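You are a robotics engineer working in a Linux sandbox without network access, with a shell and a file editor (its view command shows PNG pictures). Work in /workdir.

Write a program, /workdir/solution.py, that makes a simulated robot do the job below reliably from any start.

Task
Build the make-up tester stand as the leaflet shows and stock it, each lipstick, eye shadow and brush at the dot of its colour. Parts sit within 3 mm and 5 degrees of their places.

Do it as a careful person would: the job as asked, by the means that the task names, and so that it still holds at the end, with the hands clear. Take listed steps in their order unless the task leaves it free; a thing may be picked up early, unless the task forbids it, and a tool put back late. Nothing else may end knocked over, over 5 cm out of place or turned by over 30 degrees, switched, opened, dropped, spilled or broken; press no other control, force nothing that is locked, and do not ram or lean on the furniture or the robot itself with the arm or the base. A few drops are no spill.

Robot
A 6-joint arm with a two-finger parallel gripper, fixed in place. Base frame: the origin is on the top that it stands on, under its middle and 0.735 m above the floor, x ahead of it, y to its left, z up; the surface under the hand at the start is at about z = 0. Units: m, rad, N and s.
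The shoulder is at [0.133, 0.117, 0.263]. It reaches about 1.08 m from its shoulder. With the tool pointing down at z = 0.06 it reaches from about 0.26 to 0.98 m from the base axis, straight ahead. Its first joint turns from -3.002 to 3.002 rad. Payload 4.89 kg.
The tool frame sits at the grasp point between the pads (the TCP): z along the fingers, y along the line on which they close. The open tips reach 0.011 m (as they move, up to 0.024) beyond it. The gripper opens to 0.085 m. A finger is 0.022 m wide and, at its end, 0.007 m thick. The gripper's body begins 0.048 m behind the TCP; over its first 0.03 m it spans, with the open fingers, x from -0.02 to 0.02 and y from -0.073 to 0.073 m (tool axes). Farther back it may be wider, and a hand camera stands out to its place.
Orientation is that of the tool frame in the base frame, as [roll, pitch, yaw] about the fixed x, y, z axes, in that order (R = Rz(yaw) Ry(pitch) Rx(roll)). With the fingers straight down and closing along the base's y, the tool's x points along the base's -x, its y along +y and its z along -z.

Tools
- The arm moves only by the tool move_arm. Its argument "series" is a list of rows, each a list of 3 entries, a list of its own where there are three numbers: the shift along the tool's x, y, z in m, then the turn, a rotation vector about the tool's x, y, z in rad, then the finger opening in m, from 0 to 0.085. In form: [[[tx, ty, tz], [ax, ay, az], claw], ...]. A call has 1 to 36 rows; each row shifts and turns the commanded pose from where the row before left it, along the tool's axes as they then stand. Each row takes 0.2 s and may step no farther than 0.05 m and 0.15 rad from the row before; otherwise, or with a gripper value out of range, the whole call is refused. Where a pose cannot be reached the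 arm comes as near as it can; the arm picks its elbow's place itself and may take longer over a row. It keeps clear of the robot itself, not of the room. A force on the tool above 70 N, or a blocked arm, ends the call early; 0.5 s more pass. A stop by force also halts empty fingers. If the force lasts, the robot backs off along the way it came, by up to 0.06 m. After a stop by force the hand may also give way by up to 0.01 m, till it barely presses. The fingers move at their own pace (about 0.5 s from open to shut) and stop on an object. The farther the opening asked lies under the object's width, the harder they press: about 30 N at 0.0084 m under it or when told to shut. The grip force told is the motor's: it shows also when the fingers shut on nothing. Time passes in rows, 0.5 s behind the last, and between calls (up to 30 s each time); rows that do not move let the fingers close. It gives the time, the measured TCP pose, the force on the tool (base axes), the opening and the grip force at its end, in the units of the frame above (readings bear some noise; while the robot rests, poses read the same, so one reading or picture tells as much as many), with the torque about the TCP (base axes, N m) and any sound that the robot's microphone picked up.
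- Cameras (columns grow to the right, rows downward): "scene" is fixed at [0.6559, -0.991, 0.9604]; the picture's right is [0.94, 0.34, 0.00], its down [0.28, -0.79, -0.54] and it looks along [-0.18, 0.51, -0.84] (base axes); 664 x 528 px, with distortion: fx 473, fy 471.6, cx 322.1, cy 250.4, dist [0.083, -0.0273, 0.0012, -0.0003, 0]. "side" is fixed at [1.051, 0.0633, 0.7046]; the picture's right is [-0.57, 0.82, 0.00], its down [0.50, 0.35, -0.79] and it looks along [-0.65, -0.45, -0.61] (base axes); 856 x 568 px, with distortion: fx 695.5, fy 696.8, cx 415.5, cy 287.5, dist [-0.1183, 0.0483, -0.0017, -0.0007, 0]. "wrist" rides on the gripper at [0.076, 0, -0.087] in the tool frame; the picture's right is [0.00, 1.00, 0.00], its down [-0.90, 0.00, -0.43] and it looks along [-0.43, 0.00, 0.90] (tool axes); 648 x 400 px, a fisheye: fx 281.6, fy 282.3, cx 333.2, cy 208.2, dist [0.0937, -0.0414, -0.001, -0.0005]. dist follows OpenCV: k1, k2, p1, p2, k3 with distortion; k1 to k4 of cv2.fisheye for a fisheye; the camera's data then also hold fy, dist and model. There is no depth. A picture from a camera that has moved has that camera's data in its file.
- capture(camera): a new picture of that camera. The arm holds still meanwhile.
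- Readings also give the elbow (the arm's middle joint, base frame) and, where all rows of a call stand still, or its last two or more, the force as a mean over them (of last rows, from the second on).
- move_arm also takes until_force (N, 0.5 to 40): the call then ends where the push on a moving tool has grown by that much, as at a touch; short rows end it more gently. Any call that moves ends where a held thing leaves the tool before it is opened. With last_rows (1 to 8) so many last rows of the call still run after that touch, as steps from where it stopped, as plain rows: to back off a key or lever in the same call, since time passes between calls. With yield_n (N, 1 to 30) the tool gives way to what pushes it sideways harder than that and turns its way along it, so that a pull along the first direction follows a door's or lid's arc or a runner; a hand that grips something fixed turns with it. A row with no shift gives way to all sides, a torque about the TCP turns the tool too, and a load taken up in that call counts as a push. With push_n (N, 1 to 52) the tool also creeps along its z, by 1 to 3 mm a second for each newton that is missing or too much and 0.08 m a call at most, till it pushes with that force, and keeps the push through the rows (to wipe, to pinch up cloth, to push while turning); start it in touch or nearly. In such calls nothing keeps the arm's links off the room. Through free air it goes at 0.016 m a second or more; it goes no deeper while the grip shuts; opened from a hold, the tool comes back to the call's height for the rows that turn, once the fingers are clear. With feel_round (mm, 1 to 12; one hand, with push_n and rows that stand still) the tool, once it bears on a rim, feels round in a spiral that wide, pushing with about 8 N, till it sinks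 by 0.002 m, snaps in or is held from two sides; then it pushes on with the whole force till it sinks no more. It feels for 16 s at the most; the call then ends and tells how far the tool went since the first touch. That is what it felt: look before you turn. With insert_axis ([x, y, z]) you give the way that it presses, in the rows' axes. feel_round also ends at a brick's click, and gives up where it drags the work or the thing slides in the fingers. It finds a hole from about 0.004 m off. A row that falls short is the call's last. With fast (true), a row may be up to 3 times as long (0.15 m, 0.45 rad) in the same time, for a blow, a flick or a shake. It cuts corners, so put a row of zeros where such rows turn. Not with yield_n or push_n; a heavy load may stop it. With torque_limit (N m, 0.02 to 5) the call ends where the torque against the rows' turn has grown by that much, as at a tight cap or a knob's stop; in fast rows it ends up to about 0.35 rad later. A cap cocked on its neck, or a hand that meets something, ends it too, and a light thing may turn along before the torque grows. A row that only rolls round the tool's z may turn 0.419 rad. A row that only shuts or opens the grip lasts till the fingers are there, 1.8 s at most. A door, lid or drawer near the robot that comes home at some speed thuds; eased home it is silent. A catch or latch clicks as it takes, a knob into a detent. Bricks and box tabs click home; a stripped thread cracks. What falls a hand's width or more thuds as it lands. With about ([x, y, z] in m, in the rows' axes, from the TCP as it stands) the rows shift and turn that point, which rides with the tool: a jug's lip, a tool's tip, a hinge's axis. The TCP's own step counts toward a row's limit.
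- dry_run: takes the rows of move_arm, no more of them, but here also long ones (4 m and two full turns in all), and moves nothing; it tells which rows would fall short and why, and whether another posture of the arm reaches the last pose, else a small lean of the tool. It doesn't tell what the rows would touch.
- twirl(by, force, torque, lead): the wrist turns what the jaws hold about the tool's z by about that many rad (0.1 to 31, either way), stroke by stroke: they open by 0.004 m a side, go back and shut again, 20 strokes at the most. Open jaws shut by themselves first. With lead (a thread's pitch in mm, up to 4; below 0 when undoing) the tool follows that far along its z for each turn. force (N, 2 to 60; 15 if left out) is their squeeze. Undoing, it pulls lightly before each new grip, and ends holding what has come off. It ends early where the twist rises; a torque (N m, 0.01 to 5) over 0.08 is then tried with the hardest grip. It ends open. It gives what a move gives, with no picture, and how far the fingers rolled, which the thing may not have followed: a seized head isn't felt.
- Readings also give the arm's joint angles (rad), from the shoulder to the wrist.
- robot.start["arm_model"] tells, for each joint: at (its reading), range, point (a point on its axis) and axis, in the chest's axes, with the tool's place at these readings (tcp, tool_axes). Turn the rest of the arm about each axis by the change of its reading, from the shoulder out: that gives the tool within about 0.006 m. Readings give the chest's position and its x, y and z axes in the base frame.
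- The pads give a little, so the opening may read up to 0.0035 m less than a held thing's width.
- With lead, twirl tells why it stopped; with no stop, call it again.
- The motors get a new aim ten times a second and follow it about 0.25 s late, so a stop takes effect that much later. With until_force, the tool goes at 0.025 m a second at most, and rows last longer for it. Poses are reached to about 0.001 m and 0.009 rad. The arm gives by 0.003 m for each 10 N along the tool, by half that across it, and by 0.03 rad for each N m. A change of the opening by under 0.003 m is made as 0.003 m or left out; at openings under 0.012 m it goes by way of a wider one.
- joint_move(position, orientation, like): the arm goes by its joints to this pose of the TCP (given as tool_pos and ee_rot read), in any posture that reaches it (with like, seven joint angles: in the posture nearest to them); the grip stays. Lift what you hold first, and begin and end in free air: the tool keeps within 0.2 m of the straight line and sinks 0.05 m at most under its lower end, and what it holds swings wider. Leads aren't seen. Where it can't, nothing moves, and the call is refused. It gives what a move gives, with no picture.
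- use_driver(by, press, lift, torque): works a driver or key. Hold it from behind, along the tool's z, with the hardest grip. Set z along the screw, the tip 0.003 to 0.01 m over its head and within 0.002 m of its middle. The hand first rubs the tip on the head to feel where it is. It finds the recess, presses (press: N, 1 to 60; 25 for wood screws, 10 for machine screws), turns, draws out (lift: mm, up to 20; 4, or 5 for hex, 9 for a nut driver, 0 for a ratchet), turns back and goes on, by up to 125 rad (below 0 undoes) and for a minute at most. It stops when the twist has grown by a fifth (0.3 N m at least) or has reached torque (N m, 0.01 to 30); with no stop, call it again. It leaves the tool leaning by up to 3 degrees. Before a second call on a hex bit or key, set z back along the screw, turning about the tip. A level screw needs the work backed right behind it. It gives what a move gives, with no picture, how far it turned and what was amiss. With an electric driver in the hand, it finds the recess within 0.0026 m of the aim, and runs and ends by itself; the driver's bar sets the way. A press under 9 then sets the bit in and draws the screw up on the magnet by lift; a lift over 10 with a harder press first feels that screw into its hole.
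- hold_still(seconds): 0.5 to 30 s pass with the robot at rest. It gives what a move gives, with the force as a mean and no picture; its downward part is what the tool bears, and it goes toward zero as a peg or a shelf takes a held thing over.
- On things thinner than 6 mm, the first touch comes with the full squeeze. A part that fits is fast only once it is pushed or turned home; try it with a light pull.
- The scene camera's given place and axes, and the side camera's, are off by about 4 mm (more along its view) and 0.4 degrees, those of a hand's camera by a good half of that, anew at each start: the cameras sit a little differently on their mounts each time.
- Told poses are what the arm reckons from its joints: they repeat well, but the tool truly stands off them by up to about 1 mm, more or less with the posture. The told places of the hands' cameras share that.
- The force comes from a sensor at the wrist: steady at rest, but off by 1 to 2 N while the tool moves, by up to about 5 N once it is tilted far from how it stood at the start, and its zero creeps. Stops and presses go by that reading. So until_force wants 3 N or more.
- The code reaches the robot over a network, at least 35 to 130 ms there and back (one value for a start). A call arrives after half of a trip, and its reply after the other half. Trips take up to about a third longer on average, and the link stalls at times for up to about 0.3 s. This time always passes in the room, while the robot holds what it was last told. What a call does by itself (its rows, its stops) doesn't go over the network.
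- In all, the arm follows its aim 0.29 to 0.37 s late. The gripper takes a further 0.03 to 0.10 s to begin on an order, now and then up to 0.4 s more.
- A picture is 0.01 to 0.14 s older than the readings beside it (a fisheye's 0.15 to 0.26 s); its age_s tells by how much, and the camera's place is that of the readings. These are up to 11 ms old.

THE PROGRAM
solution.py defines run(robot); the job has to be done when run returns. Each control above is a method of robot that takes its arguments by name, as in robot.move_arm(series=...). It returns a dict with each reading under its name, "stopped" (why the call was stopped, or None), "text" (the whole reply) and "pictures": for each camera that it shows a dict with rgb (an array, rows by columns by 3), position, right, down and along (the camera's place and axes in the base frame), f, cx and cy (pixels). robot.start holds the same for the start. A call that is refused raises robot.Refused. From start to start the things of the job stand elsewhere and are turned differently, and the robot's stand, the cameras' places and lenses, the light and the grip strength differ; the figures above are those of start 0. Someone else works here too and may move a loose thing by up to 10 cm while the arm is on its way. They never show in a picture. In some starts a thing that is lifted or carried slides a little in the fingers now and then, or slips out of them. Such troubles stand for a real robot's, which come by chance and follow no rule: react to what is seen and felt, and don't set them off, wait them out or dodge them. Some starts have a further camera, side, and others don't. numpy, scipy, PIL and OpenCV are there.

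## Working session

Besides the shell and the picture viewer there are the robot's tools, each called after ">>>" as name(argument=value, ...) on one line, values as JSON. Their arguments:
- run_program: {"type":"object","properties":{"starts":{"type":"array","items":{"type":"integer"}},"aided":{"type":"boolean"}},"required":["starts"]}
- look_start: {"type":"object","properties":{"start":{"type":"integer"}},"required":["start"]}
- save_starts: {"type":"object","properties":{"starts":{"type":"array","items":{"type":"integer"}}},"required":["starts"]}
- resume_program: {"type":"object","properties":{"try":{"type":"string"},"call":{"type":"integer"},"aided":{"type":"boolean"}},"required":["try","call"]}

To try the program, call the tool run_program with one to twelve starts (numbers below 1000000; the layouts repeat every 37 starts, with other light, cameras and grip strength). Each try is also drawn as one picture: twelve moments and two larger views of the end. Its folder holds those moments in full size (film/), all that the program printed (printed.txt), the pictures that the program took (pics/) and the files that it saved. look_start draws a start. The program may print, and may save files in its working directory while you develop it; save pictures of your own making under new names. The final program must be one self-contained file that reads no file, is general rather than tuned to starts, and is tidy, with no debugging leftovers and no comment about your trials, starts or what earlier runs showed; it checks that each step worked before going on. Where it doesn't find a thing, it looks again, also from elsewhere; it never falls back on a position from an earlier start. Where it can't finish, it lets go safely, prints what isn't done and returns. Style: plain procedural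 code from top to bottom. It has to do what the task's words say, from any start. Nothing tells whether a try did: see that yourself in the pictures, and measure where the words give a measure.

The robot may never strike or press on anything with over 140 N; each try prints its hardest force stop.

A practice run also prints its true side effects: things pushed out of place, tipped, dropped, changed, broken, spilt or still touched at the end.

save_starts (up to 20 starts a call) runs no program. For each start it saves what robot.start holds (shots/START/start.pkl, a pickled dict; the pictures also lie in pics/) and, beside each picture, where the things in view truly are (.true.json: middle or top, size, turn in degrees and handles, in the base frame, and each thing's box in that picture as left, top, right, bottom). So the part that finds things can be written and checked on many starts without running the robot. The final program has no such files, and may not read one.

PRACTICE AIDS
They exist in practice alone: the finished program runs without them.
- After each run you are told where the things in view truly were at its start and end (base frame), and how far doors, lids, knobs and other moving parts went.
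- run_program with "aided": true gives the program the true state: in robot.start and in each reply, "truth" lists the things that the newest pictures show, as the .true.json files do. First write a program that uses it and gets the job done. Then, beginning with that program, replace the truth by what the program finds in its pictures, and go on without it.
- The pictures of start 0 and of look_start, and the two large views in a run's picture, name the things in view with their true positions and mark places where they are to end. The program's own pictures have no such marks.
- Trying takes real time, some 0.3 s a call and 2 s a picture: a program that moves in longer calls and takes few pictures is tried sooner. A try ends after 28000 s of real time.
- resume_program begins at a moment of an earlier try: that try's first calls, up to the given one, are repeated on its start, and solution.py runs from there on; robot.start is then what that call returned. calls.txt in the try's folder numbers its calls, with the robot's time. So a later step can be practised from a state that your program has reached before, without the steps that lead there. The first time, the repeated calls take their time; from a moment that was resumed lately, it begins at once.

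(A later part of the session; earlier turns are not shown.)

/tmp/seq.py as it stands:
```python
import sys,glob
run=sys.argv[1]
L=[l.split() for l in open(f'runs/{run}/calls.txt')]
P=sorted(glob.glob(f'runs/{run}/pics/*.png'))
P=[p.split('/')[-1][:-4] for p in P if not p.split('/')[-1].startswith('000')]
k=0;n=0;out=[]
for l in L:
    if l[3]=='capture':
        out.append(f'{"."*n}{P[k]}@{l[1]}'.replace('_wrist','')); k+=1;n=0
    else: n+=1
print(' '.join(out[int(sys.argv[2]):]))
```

View /workdir/runs/059_start171/film.png

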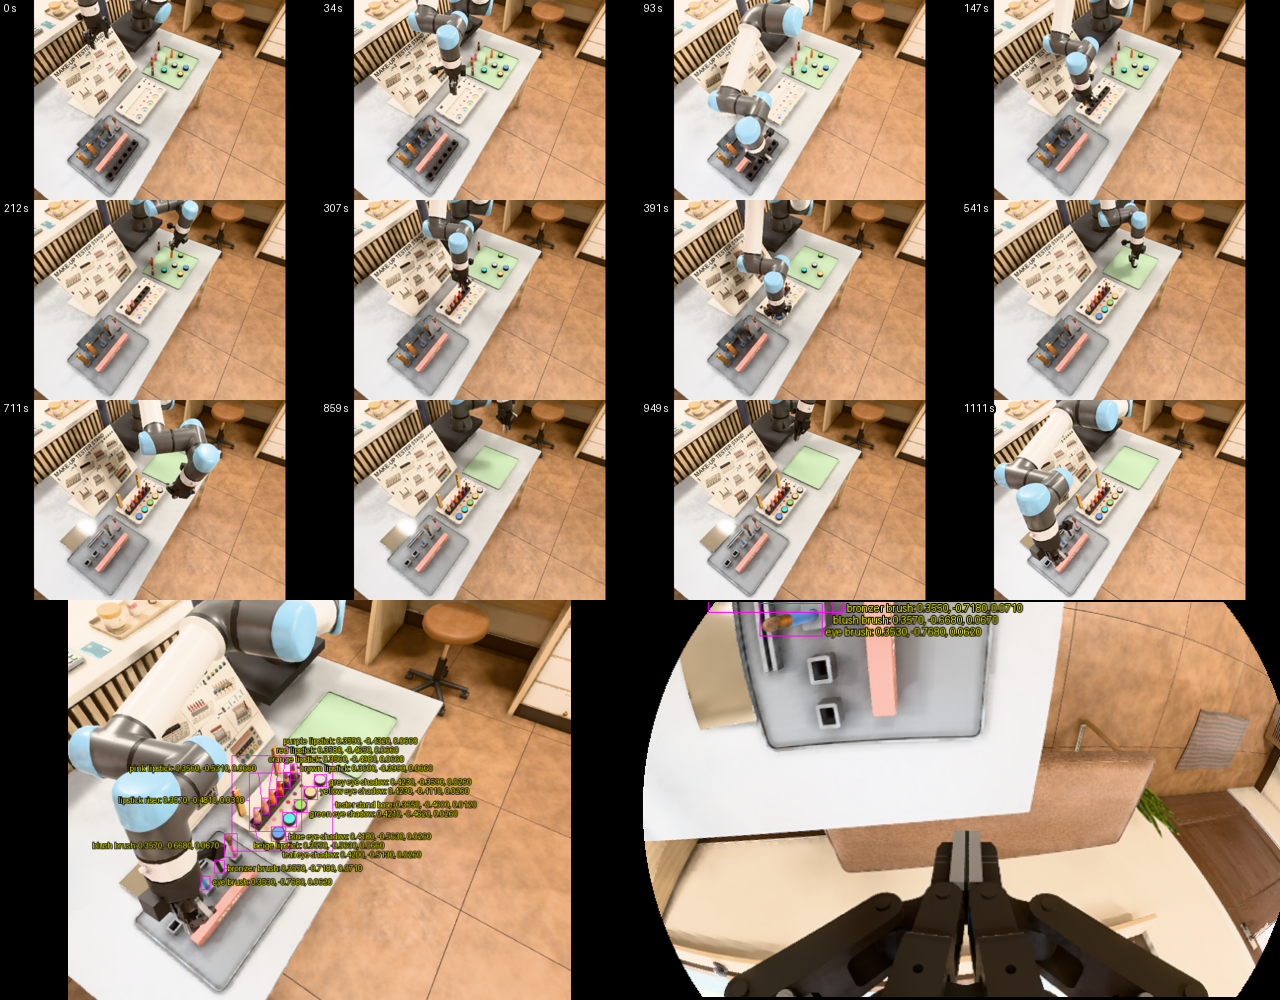

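View /workdir/runs/059_start172/film.png

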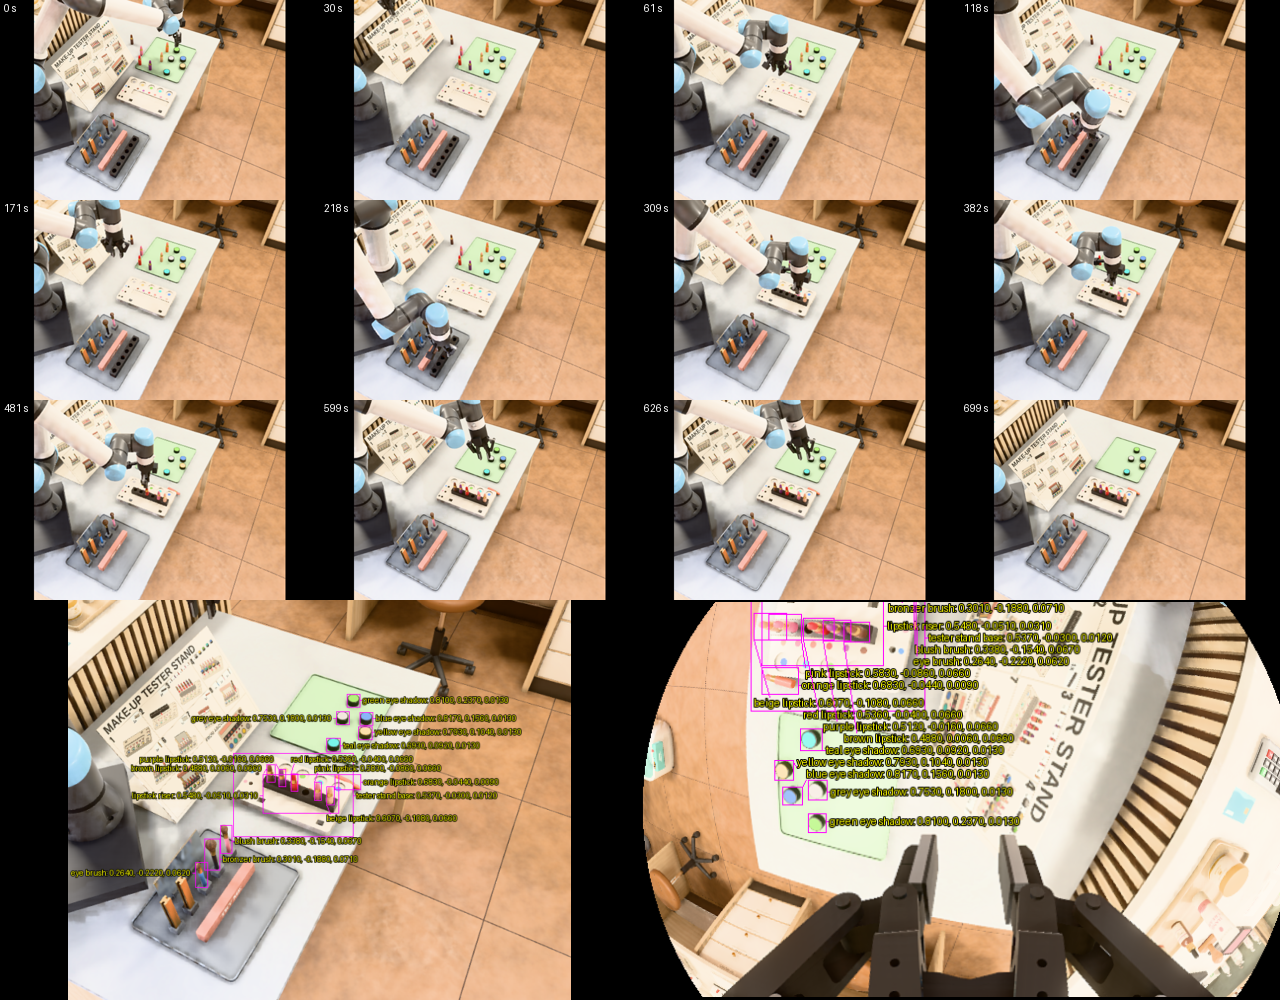

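```bash
cd /workdir && python3 /tmp/seq.py 059_start172 40; echo; python3 /tmp/seq.py 059_start171 90 | cut -c1-1200; grep -n "^BASE_TOP" -A32 src/b_shapes.py; grep -n "def lipstick_shape" -A14 src/b_shapes.py; sed -n 215,360p src/h_look.py
```

```text
.105@213.9 .108@218.1 ......116@233.3 .....122@241.8 .124@245.6 .127@250.3 .129@254.1 ......137@271.0 .....144@280.3 .146@283.7 .149@289.4 .151@293.4 ......159@308.6 .....165@317.9 .167@321.4 .170@326.6 .172@330.6 .......180_scene@343.5 181_side@343.6 .183@347.3 .185@354.1 .187@358.9 .190@362.8 .192@366.8 ........202@384.6 .204@388.2 205_scene@388.3 206_side@388.4 .208@393.1 .210@396.1 .212@400.1 213_scene@402.1 214_side@402.1 .216@408.5 .218@413.3 .220@416.5 221_scene@418.3 222_side@418.4 .224@422.6 .226@426.2 .228@429.4 229_scene@431.3 230_side@431.4 .232@435.5 .234@440.3 .236@443.4 .238@450.4 .240@453.7 ......248@470.5 ......256@480.9 .258@484.3 .260@488.1 .262@491.9 ......269@505.9 .....276@515.4 .278@518.8 .280@524.3 .282@528.5 ......290@543.5 .....296@553.0 .298@556.4 299_scene@556.6 300_side@556.7 .302@561.4 .304@566.2 .306@570.0 307_scene@571.7 308_side@571.8 .310@576.0 .312@579.0 .314@584.1 315_scene@586.0 316_side@586.1 .318@590.2 .320@593.3 .322@596.7 323_scene@598.6 324_side@598.7 .326@602.8 .328@605.7 .330@610.9 331_scene@613.0 332_side@613.1 .334@617.3 .336@620.6 .338@624.0 339_scene@625.9 340_side@626.0 .342@630.1 .344@633.1 .346@638.3 .348@642.3 .350@647.5 .352@650.9 .355@659.5 .357@663.2 ........366@691.1 .369@696.7

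.358@656.0 .360@660.8 .......369_scene@674.1 370_side@674.3 .372@676.8 .374@682.1 .376@685.3 .378@690.9 .380@695.8 .382@701.2 .384@705.8 .387@710.6 .389@715.9 .391@722.6 .393@727.8 .395@732.3 396_scene@733.5 397_side@733.6 .399@740.1 .401@743.2 .403@747.5 .405@753.4 .407@758.6 .409@765.1 .412@772.4 .414@776.1 .416@780.5 .418@789.6 .420@794.9 .422@799.4 .424@805.2 .426@810.0 .429@814.1 .431@820.7 .433@823.9 .435@827.1 .437@835.8 .439@839.3 .441@845.8 .443@851.0 .445@854.5 .448@859.3 .450@869.0 .452@872.6 .454@877.6 .456@884.8 .458@887.8 .460@893.6 461_scene@895.8 462_side@895.9 .464@899.4 .466@902.8 .468@907.5 .470@911.9 .472@916.7 .474@920.5 .476@925.9 .478@931.2 .480@934.6 .482@940.4 .485@943.9 .487@947.6 488_scene@949.0 489_side@949.2 .491@953.9 .493@957.1 .495@960.7 .497@967.0 .499@972.2 .501@978.7 .503@985.8 .505@989.4 .507@993.9 .510@1003.0 .512@1008.3 .514@1012.7 .516@1018.6 .518@1023.5 .520@1027.7 .522@1034.5 .524@1037.7 .526@1040.9 .528@1049.4 .530@1053.0 .533@1059.5 .535@1064.6 .537@1068.1 .539@1072.9 .541@1082.4 .543@1086.0 .545@1091.1 .547@1098.4 .549@1101.4 .551@1107.2
50:BASE_TOP = 22.5
51-WELL_FLOOR = 16.5
52-ROW_X = -22.0
53-RISER_HOLES = [-82.5 + 33 * i for i in range(6)]
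54-WELLS = [(-102.0 + 51 * i, -56.0) for i in range(5)]
55-LIPSTICK_DOTS = [(ROW_X + x, -19.0) for x in RISER_HOLES]
56-POST_HOLES = [(ROW_X - 82, 63.0), (ROW_X + 82, 63.0)]
57-BRUSH_HOLES = [(110.0, -10.0), (110.0, 26.0), (110.0, 62.0)]
58-BRUSH_DOTS = [(125.5, y) for _, y in BRUSH_HOLES]
59-
60-
61-def base_shape():
62-    edges = [ring_edge(x, y, BASE_TOP, 6.1) for x, y in LIPSTICK_DOTS]
63-    edges += [ring_edge(x, y, WELL_FLOOR, 7.8) for x, y in WELLS[:4]]
64-    edges += [ring_edge(x, y, BASE_TOP, 4.8) for x, y in BRUSH_DOTS]
65-    edges += [ring_edge(x, y, BASE_TOP, 5.4) for x, y in BRUSH_HOLES]
66-    edges += [rim_edge(rectangle(x, y, 18.2, 14), BASE_TOP, 2.0) for x, y in POST_HOLES]
67-    return shape_of([block(270, 164, (0, BASE_TOP), 10)], edges, opaque=NOTHING)
68-
69-
70-def riser_shape():
71-    edges = [ring_edge(x, 0, 27.5, 9.5, count=24) for x in RISER_HOLES] + [box_edges(200, 30, 27.2)]
72-    return shape_of([block(200, 30, (0, 28))], edges)
73-
74-
75-def lipstick_shape():
76-    edges = [ring_edge(0, 0, 0, 8.7, -Z, True), ring_edge(0, 0, 40.3, 8.7, Z, True),
77-             ring_edge(0, 0, 40.3, 7.2, 0 * Z, True), ring_edge(0, 0, 52.4, 7.2, Z, True),
78-             ring_edge(0, 0, 52.4, 5.8, 0 * Z, True)]
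79-    profile = [[(1, 8.7), (39, 8.7)], [(41, 7.2), (52, 7.2)], [(53, 5.8), (61, 5.8)]]
80-    case = [rod(18, (0, 40)), rod(14.6, (40, 52.5))]
81-    return shape_of(case + [rod(12, (52.5, 68)), rod(7, (68, 72))], edges, profile, [(61.5, 5.8, 10.1)],
82-                    case + [rod(12, (52.5, 65))])
75:def lipstick_shape():
76-    edges = [ring_edge(0, 0, 0, 8.7, -Z, True), ring_edge(0, 0, 40.3, 8.7, Z, True),
77-             ring_edge(0, 0, 40.3, 7.2, 0 * Z, True), ring_edge(0, 0, 52.4, 7.2, Z, True),
78-             ring_edge(0, 0, 52.4, 5.8, 0 * Z, True)]
79-    profile = [[(1, 8.7), (39, 8.7)], [(41, 7.2), (52, 7.2)], [(53, 5.8), (61, 5.8)]]
80-    case = [rod(18, (0, 40)), rod(14.6, (40, 52.5))]
81-    return shape_of(case + [rod(12, (52.5, 68)), rod(7, (68, 72))], edges, profile, [(61.5, 5.8, 10.1)],
82-                    case + [rod(12, (52.5, 65))])
83-
84-
85-def shadow_shape():
86-    edges = [ring_edge(0, 0, 0, 18, -Z, True, 36), ring_edge(0, 0, 17.2, 18, Z, True, 48),
87-             ring_edge(0, 0, 17.6, 15.2, count=48)]
88-    return shape_of([rod(36, (0, 18))], edges, [[(1, 18), (16.5, 18)]])
89-


def find_right_side(job, bar):
    """Look at a bar from its sides, and turn its pose about its length until its holes are where they show."""
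    views, centre, ground = [], bar.shape.blocks[0, :3], bottom_of(blocks_of([bar]))
    for normal in [way for way in np.vstack([bar.pose[:3, 1:3].T, -bar.pose[:3, 1:3].T]) if way[2] > -0.5]:
        view = view_from_above(job, middle_of(bar), 0.24, side=normal + 0.8 * Z)
        views += [view] * (view is not None)
    poses = [nudged(bar.pose, np.r_[0, 0, 0, bar.pose[:3, 0] * i * np.pi / 2], np.eye(3), centre) for i in range(4)]
    fits = [measure(job, views, bar, shifted(pose, Z * (ground - bottom_of(placed(pose, bar.shape.blocks)))))
            for pose in poses]
    note("side", *[np.r_[f.pose[2, :3], f.count, f.share] for f in fits])
    settle(job, bar, max(fits, key=lambda fit: fit.count * fit.share).pose)


def loose_parts(job, place, radius):
    return [part for part in standing(job, [job.base, job.leaflet])
            if not part.done and length((middle_of(part) - place)[:2]) < radius]


def look_over(job, place):
    """Look afresh at all the parts that stand round a place, and for those that are missing."""
    views = views_of(job, place, 0.34, 3)
    doubted = [part for part in loose_parts(job, place, 0.22) if not confirm(job, views, part)]
    for part in doubted:
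        part.pose = None
    find_things(job, views, job.parts, place, 0.24)
    for part in doubted:
        part.pose = part.last if part.pose is None else part.pose


def check_neighbours(job, views, part):
    """Look for those loose parts near a part that no longer show where they were."""
    for other in [other for other in loose_parts(job, middle_of(part), 0.2) if other is not part]:
        if colour_proof(views, other, other.pose, screens_for(job, other)) < 0.15:
            if measure(job, views, other, other.pose).share < 0.45:
                find_again(job, views, other, 0.13)
                note("neighbour", other.name, other.pose[:3, 3])


def fixed_views(job):
    """A picture from each fixed camera that this start has."""
    names = [name for name in job.robot.start["pictures"] if name != "wrist"]
    return [make_view(job.robot.capture(camera=name)["pictures"][name]) for name in names]


def hints(job, parts):
    """Where the fixed cameras may show some parts: rows of a part, a place and a weight."""
    joints, rows = np.delete(job.reading["joint angles"], 2), []
    arm = np.vstack([arm_blocks([joints])[0], placed(job.hand, hand_blocks(job.gap))])
    for view, part in product(fixed_views(job), [part for part in parts if part.looks]):
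        screens = np.vstack([arm, screens_for(job, part)])
        for rest in part.rests[:2]:
            for score, pose in candidates([view], part, rest, (0.4, 0), 0.95, screens, count=2):
                place = middle_of(part, pose)
                weight = score * np.exp(-(length(place - job.base.pose[:3, 3]) / 0.7) ** 4)
                rows += [(part, place * (1, 1, 0), weight)] * bool(weight > 0.15 and not overlaps(job, part, pose))
    return rows


def find_from_afar(job, thing):
    """Find a large thing with the fixed cameras; failing that, again with the hand elsewhere and with its camera."""
    for swing in (None, 0, 0.5, -0.9, -0.5):
        if swing is not None:
            swing_high(job, swing)
        for view in fixed_views(job) + ([] if swing is None else [snapshot(job)]):
            find_things(job, [view], [thing], (0.4, 0), 0.95)
            if thing.pose is not None:
                return
    raise RuntimeError(f"the {thing.name} was not found")


def calibrate(job):
    """Measure how the hand camera sits on its mount, from views of the base with the hand turned both ways."""
    base, matches, heading = job.base, [], None
    stations = [(0, -0.05, 0.30), (0, 0.05, 0.21), (np.pi, 0.05, 0.21), (np.pi, -0.05, 0.30)]
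    for _ in range(12):
        spin, along, distance = stations[len(matches)]
        if not matches:
            swing = np.arctan2(base.pose[1, 3], base.pose[0, 3])
            heading = swing + np.pi / 2
        view = view_from_above(job, carried(base.pose, X * along), distance, heading=heading + spin)
        last, base.pose = base.pose, None
        find_things(job, [view] * (view is not None), [base], last[:3, 3], 0.2)
        if base.pose is None:
            find_from_afar(job, base)
            matches = []
        elif matches and apart(last, base.pose)[0] > 0.02:
            matches = []
        else:
            seen = measure(job, [view], base, base.pose).pose
            matches.append(match_edges(view, base.shape, seen, NOTHING, 2))
        if len(matches) == len(stations):
            break
    else:
        raise RuntimeError("the hand camera could not be measured")

    def errors(x):
        for match in matches:
            match.view.pose = match.view.told @ pose_of(x[:3], turn(x[3:6]))
        pose = upright(x[6], x[7], 0, x[8])
        misses = [edge_errors(match, pose) * np.sqrt(match.weights) for match in matches]
        return np.concatenate(misses + [x[:3] / 0.006, x[3:6] / 0.012])

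    rough = least_squares(errors, np.r_[np.zeros(6), base.pose[:2, 3], yaw_of(base.pose)], x_scale=0.001).x
    x = least_squares(errors, rough, loss="cauchy", f_scale=0.4, x_scale=0.001).x
    job.mount = pose_of(x[:3], turn(x[3:6]))
    settle(job, base, upright(x[6], x[7], 0, x[8]))
    note("mount", x[:3] * 1000, np.degrees(x[3:6]), np.median(np.abs(errors(x))), np.percentile(np.abs(errors(x)), 90))


def is_in_working_area(job, place):
    x, y, _ = carried(inverse(job.table), place)
    return abs(x) < 0.6 and -0.45 < y < 0.14 and length(place[:2]) > 0.2


def likeliest_place(rows, visited):
    """The middle of the weightiest cluster of hints that have not been visited, or None."""
    rows = [row for row in rows if row[0].pose is None and all(length(row[1] - place) > 0.13 for place in visited)]
    if not rows:
        return None
    places, weights = np.array([row[1] for row in rows]), np.array([row[2] for row in rows]) ** 3
    near = length(places[:, None] - places) < 0.2
    cluster = near[(near @ weights).argmax()]
    return weights[cluster] @ places[cluster] / weights[cluster].sum()


def survey(job, parts):
    """Find some parts with the hand camera: where the fixed cameras hint at them, and then all over the table."""
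    grid = carried(job.table, [(x, y, 0) for x in np.linspace(-0.45, 0.45, 5) for y in (-0.28, -0.05)])
    for patience in (4, 14):
        missing, visited, middle = [part for part in parts if part.pose is None], [], job.base.pose[:3, 3]
        rows = hints(job, missing) if missing else []
        rows += [(part, middle_of(part, part.last) * (1, 1, 0), 2) for part in missing if part.last is not None]
        rows += [(part, place, 0.01 / (0.2 + length(place - middle))) for part in missing for place in grid]
        rows = [row for row in rows if is_in_working_area(job, row[1])]
        while len(visited) < patience and likeliest_place(rows, visited) is not None:
            visited.append(likeliest_place(rows, visited))
            note("visit", visited[-1])
            look_over(job, visited[-1])
        for part in parts:
            part.lost |= part.pose is None
    sort_by_colour(parts)
```

```bash
cd /workdir && cat src/g_plan.py src/k_leaflet.py; cat dev/mont.py; grep -h -c . /dev/null; grep -h "slipped" runs/*/printed.txt | sed 's/The \(.* \)\?\([a-z]*\) slipped.*/\2/' | sort | uniq -c
```

```text
# ------------------------------------------------------------------ keeping clear

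ACROSS, AHEAD = pose_of(axes=turn(-X * np.pi / 2)), pose_of(axes=turn(Y * np.pi / 2))
TABLE = block(4000, 4000, (-100, 0))
ROBOT_STAND = np.array([block((-125, 155), (-215, 135), (50, 104)), rod(220, (0, 60)),
                        block((-110, -40), (-200, -130), (100, 1200), 35)])
ROBOT_COLUMN = placed(upright(*SHOULDER[:2], 0), [rod(155, (100, 335))])
ARM_LINKS = [np.vstack([placed(ACROSS, [rod(126, (40, 220))]), block(104, (86, 190), (0, 425), 52)]),
             np.vstack([placed(ACROSS, [rod(126, (-60, 205))]), rod(96, (0, 392))]),
             np.vstack([placed(ACROSS, [rod(92, (-190, 0))]), placed(AHEAD, [rod(92, (-60, 100))])])]


def arm_blocks(postures):
    """For each row of joint angles: the shoulder's housing, upper arm, elbow, forearm and the wrist's two housings."""
    frames = np.array([arm_at(joints) for joints in postures])
    return np.concatenate([placed(frames[:, i], links) for i, links in enumerate(ARM_LINKS)], 1)


def standing(job, but=()):
    """The things whose places are known, without the one in the hand."""
    return [t for t in job.things if t.pose is not None and t is not job.load and not any(t is b for b in but)]


def blocks_of(things):
    return np.vstack([NOTHING] + [placed(thing.pose, thing.shape.blocks) for thing in things])


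def obstacles(job, but=()):
    return np.vstack([TABLE, ROBOT_STAND, blocks_of(standing(job, but))] + [part.holder for part in job.parts])


def room(poses, gap, world, load=NOTHING):
    """The clearance of arm, hand and load (blocks in the tool's frame) at each pose; -1 where it is out of reach."""
    joints = [joints_at(pose) for pose in poses]
    reached = [i for i, angles in enumerate(joints) if angles is not None]
    result = np.full(len(poses), -1.0)
    if reached:
        hands = placed([poses[i] for i in reached], np.vstack([hand_blocks(gap), load]))
        arms = arm_blocks([joints[i] for i in reached])
        ends = np.concatenate([hands, arms[:, 5:]], 1)
        result[reached] = np.min([clearance(hands, world), clearance(arms, world, 0.04) - 0.01,
                                  clearance(ends, arms[:, :2], 0.04) - 0.01, clearance(ends, ROBOT_COLUMN)], 0)
    return result


# ------------------------------------------------------------------ ways through the room

def raised(pose, rise):
    """A pose this much higher, moved towards or away from the robot as far as the arm needs."""
    out = unit((pose[:3, 3] - SHOULDER) * (1, 1, 0))
    choices = (shifted(pose, Z * rise + out * d) for d in (0, -0.015, 0.015, -0.03, 0.03, -0.06, 0.06, -0.1))
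    return next((choice for choice in choices if within_easy_reach(choice)), None) if rise else pose


def lowest(job, pose):
    """The height of the lowest point of the fingers and their load."""
    return bottom_of(placed(pose, np.vstack([hand_blocks(job.gap)[:2], load_blocks(job)])))


def swept(a, b):
    """The poses from a to b with all joints turning evenly."""
    first, last = joints_at(a), joints_at(b)
    count = int(max(np.abs((last - first) * (1, 1, 1, 0.5, 0.5, 0.5)).max() / 0.06, apart(a, b)[0] / 0.035)) + 1
    return [arm_at(first + (last - first) * i / count)[3] for i in range(count + 1)]


def is_clear(way, gap, world, load, margin):
    """Whether the straight lines through some poses keep a margin; where it is tight they are tried in small steps."""
    free = room(way, gap, world, load)
    if free.min() <= margin:
        return False
    steps = []
    for a, b, least in zip(way, way[1:], np.minimum(free[:-1], free[1:])):
        stride = np.dot(apart(a, b), (1, 0.15))
        count = int(stride / max(0.004, 2 * (least - margin))) + 1
        steps += [between(a, b, i / count) for i in range(1, count)]
    return not steps or room(steps, gap, world, load).min() > margin


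def ways_up(job, pose, height, world, load):
    """The clear ways from a pose to where the fingers and their load are this high, the most direct ones first."""
    out, back = unit((pose[:3, 3] - SHOULDER) * (1, 1, 0)), -pose[:3, 2]
    free, side = room([pose], job.gap, world, load)[0], np.cross(Z, out)
    asides = [0 * Z, 0.03 * back, 0.03 * out, 0.06 * back, 0.06 * out] + [d * side for d in (0.04, -0.04, 0.15, -0.15)]
    margins = sorted({min(margin, free - 0.001) for margin in (0.006, 0.002)}, reverse=True)
    for least, aside, spread in product(margins, asides, (0, 0.08)):
        corner = shifted(pose, aside)
        top = raised(shifted(corner, out * spread), max(1e-4, height - lowest(job, corner)))
        if top is not None and room([top], job.gap, world, load)[0] > 0.005:
            way = [pose] + line(pose, corner, 0.02) + line(corner, top, 0.02)
            if free == -1 or is_clear(way, job.gap, world, load, least):
                yield [corner, top]


def route(job, start, goal):
    """A clear way between two poses: straight if they are close, else up, across and down. None if there is none."""
    world, load = obstacles(job), load_blocks(job)
    ends = room([start, goal], job.gap, world, load)
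    if ends[1] < 0:
        return None
    if ends[0] > 0 and length(start[:2, 3] - goal[:2, 3]) < 0.09 and apart(start, goal)[1] < 0.6:
        if is_clear(swept(start, goal), job.gap, world, load, np.clip(0.7 * ends.min(), 0.003, 0.015)):
            return swept(start, goal)[1:]
    slid = np.vstack([load, placed(pose_of(Z * 0.022), load)])
    heights = (0.16 if job.load is None else 0.095) + np.array([0, 0.03, 0.06, 0.1, 0.15, 0.21])
    demands = (1, 0.012, slid), (1, 0.006, slid), (3, 0.006, load), (4, 0.001, load)
    for (count, margin, carried_blocks), height in product(demands, heights):
        ups, downs = (list(islice(ways_up(job, end, height, world, load), count)) for end in (start, goal))
        for up, down in product(ups, downs):
            across = swept(up[1], down[1])
            if is_clear(across, job.gap, world, carried_blocks, margin):
                return up + across + [down[0], goal]
    return None


def travel(job, goal):
    """Take the hand to a pose by a clear way; says whether it got there."""
    for _ in range(2):
        way = route(job, job.hand, goal) if job.load is None or holds(job) else None
        if way is None or move(job, way, rest=5):
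            return False
        distance, angle = apart(job.hand, goal)
        if distance < 0.004 and angle < 0.03:
            return True
    return False


def swing_high(job, angle):
    """Lift the hand above everything on the table, and swing the arm round by an angle."""
    high = raised(job.hand, max(0, 0.42 - job.hand[2, 3]))
    if high is not None and travel(job, high) and angle:
        travel(job, pose_of(SHOULDER, turn(Z * angle)) @ shifted(high, -SHOULDER))


def effort(a, b):
    """A measure of the joints' work between two poses."""
    first, last = joints_at(a), joints_at(b)
    return 0 if first is None else np.abs((last - first) * (1, 1, 1, 0.5, 0.5, 0.5)).max()


def keeps_to_table(job, pose):
    """Whether the hand stays out of the unknown room behind the leaflet."""
    return carried(inverse(job.table) @ pose, [0 * Z, job.camera[:3, 3], -HAND_LENGTH * Z])[:, 1].max() < 0.22


def view_from_above(job, point, distance, others=(), heading=None, side=Z):
    """A new picture of a point from about this distance and side, from elsewhere than the other views; or None."""
    sight, poses, costs = turn(-Y * 0.2)[:, 2], [], []
    for lean in np.vstack([0 * Z, circle(6) * 0.3, circle(6) * 0.6, circle(10) * 0.9]):
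        for yaw in np.arange(12) * np.pi / 6:
            axes = turn(lean) @ turn(Z * yaw) @ DOWN
            eye = point - distance * axes @ sight
            pose = pose_of(eye - axes @ job.camera[:3, 3], axes)
            spread = min([angle_between(eye - point, view.pose[:3, 3] - point) for view in others], default=1)
            is_free = lowest(job, pose) > 0.3 * distance and keeps_to_table(job, pose)
            if spread > 0.33 and is_free and within_easy_reach(pose):
                poses.append(pose)
                costs.append(effort(job.hand, pose) + 3 * angle_between(eye - point, side) + length(lean)
                             + (0 if heading is None else 2 * abs(wrapped(yaw_of(pose) - heading))))
    free = room(poses, job.gap, obstacles(job), load_blocks(job))
    for i in [i for i in np.argsort(costs) if free[i] > 0.016][:5]:
        if travel(job, poses[i]):
            return snapshot(job)
        if job.reading["stopped"]:
            break
    return None


def views_of(job, point, distance, count=2):
    views = []
    for _ in range(count):
        view = view_from_above(job, np.asarray(point, float), distance, views)
        views += [view] * (view is not None)
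    return views


# ------------------------------------------------------------------ the leaflet

def in_shoulders_way(job, pose, margin=0.025, swings=np.arange(-2.4, 1.1, 0.1)):
    sweep = arm_blocks([(swing, 0, 1, 1, 1, 0) for swing in swings])[:, :2]
    return clearance(sweep, placed(pose, job.leaflet.shape.blocks)).min() < margin


def rise_over_leaflet(job):
    """Lift the hand, and swing the arm on until its shoulder is clear of the leaflet's corner."""
    pose, swing = job.leaflet.pose, job.reading["joint angles"][0]
    free = [angle for angle in np.arange(0, 1.6, 0.1) if not in_shoulders_way(job, pose, swings=[swing + angle])]
    job.leaflet.pose = None
    swing_high(job, min(free, default=0))
    job.leaflet.pose = pose


def look_at_leaflet(job):
    """Measure the leaflet with the hand camera; returns the views."""
    leaflet = job.leaflet
    for _ in range(3):
        views, last, leaflet.pose = views_of(job, carried(leaflet.pose, (0.1, 0, 0.12)), 0.4), leaflet.pose, None
        find_things(job, views, [leaflet], middle_of(leaflet, last), 0.3)
        if leaflet.pose is not None:
            return views
        find_from_afar(job, leaflet)
    return []


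def slide_leaflet(job, choose_target):
    """Take the leaflet by its upper edge and move it, just off the table, to the pose that a function picks."""
    leaflet = job.leaflet
    for _ in range(4):
        views = look_at_leaflet(job)
        target = choose_target(job, views)
        if target is None or apart(target, leaflet.pose)[0] < 0.012:
            return
        plan = plan_carry(job, leaflet, target, 0)
        if plan is None:
            return
        grip, goal = leaflet.pose @ plan.tool, target @ plan.tool
        away, opening = stand_off(leaflet, leaflet.pose, grip), 0.03
        job.gap = opening
        if not travel(job, backed(grip, away)):
            leaflet.failed_grips.append(plan.grip)
            continue
        if not move(job, [grip], until_force=5):
            move(job, gap=0, rest=4)
            note("leaflet gap", job.reading["finger_gap"], job.reading["wrist_force"])
            if job.reading["finger_gap"] > 0.0004:
                goal = shifted(job.hand, goal[:3, 3] - grip[:3, 3])
                move(job, [shifted(job.hand, Z * 0.006), shifted(goal, Z * 0.006)], step=0.012)
                note("carried", job.reading["stopped"], job.reading["wrist_force"], job.reading["finger_gap"])
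                move(job, [shifted(job.hand, -Z * 0.006)], step=0.003, until_force=4)
                leaflet.pose = job.hand @ inverse(plan.tool)
        move(job, gap=opening, rest=3)
        move(job, [backed(job.hand, away)], step=0.02)


def place_aside(job, views):
    """The nearest free pose along the table at which the leaflet is out of the shoulder's sweep."""
    leaflet, pose = job.leaflet, job.leaflet.pose
    if not in_shoulders_way(job, pose, 0.018):
        return None
    job.leaflet_home = pose if job.leaflet_home is None else job.leaflet_home
    along = pose[:3, 0] * np.sign(pose[:3, 0] @ (pose[:3, 3] - SHOULDER))
    back = unit(pose[:3, 1] * (1, 1, 0))
    small = [part for part in job.parts if part.kind in ("lipstick", "shadow") and part.pose is None]
    find_things(job, views[:1], small, pose[:3, 3] + 0.3 * along, 0.15)
    world, choices = np.vstack([ROBOT_STAND, blocks_of(standing(job, [leaflet]))]), []
    for slant in (0.45, 0.8, 1.2, 0.2):
        way = [shifted(pose, (along + slant * back) * d) for d in np.arange(0.02, 0.26, 0.01)]
        last = next((i for i, station in enumerate(way) if not in_shoulders_way(job, station)), len(way) - 1)
        free = clearance(placed(way[:last + 1], leaflet.shape.blocks), world, 0.025)
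        choices.append((4 * min(free.min(), 0.008) + free[-1], way[last]))
    for part in small:
        part.pose = None
    return max(choices, key=lambda choice: choice[0])[1]


def place_back(job, _):
    """The free pose that is nearest to where the leaflet stood."""
    back = unit(job.leaflet_home[:3, 1] * (1, 1, 0))
    choices = [shifted(job.leaflet_home, back * d) for d in (0.012, 0.02, 0.03, 0.04)]
    free = clearance(placed(choices, job.leaflet.shape.blocks), blocks_of(standing(job, [job.leaflet])), 0.005)
    return choices[free.argmax()]
import sys,cv2,numpy as np
def mont(files,out,cols=3,w=None,labels=None):
    ims=[cv2.imread(f) if isinstance(f,str) else f for f in files]
    if w: ims=[cv2.resize(i,(w,int(i.shape[0]*w/i.shape[1])),interpolation=cv2.INTER_AREA if w<i.shape[1] else cv2.INTER_CUBIC) for i in ims]
    H=max(i.shape[0] for i in ims);W=max(i.shape[1] for i in ims)
    rows=(len(ims)+cols-1)//cols
    M=np.zeros((rows*H,cols*W,3),np.uint8)
    for k,i in enumerate(ims):
        if i.ndim==2: i=cv2.cvtColor(i,cv2.COLOR_GRAY2BGR)
        i=i.copy()
        if labels: cv2.putText(i,str(labels[k]),(4,16),0,0.55,(0,0,0),3);cv2.putText(i,str(labels[k]),(4,16),0,0.55,(0,255,255),1)
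        M[k//cols*H:k//cols*H+i.shape[0],k%cols*W:k%cols*W+i.shape[1]]=i
    cv2.imwrite(out,M)
if __name__=='__main__':
    mont(sys.argv[4:],sys.argv[1],int(sys.argv[2]),int(sys.argv[3]) or None,[f.split('/')[-1][:-4] for f in sys.argv[4:]])
0
      1 brush
      3 lipstick
      1 mirror
      3 post
      1 riser
      5 shadow
```

```bash
cd /workdir && P=runs/059_start172/pics; python3 dev/mont.py v/a.png 3 0 $P/{170,172,183,185,190,192,202,204,210}_wrist.png; P=runs/059_start171/pics; python3 dev/mont.py v/b.png 3 0 $P/{358,360}_wrist.png $P/369_scene.png $P/{372,374,376}_wrist.png; grep -l slipped runs/*/printed.txt | while read f; do echo $f $(grep -c slipped $f) $(grep slipped $f | head -1 | cut -c5-25) "|" $(tail -1 $f | cut -c1-40); done
```

```text
runs/042_start126/printed.txt 2 blue eye shadow slipp | TypeError: 'NoneType' object is not subs
runs/042_start133/printed.txt 1 green eye shadow slip | grey eye shadow False None True True 51
runs/043_start141/printed.txt 2 riser slipped out of | The stand is built and stocked.
runs/043_start142/printed.txt 1 teal eye shadow slipp | The stand is built and stocked.
runs/043_start144/printed.txt 2 brown lipstick slippe | The stand is built and stocked.
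runs/045_start152/printed.txt 1 left post slipped out | The stand is built and stocked.
runs/045_start160/printed.txt 2 right post slipped ou | The stand is built and stocked.
runs/059_start171/printed.txt 1 mirror slipped out of | Not done: mirror, header, eye brush, blu
runs/059_start172/printed.txt 2 orange lipstick slipp | Not done: orange lipstick, blue eye shad
```

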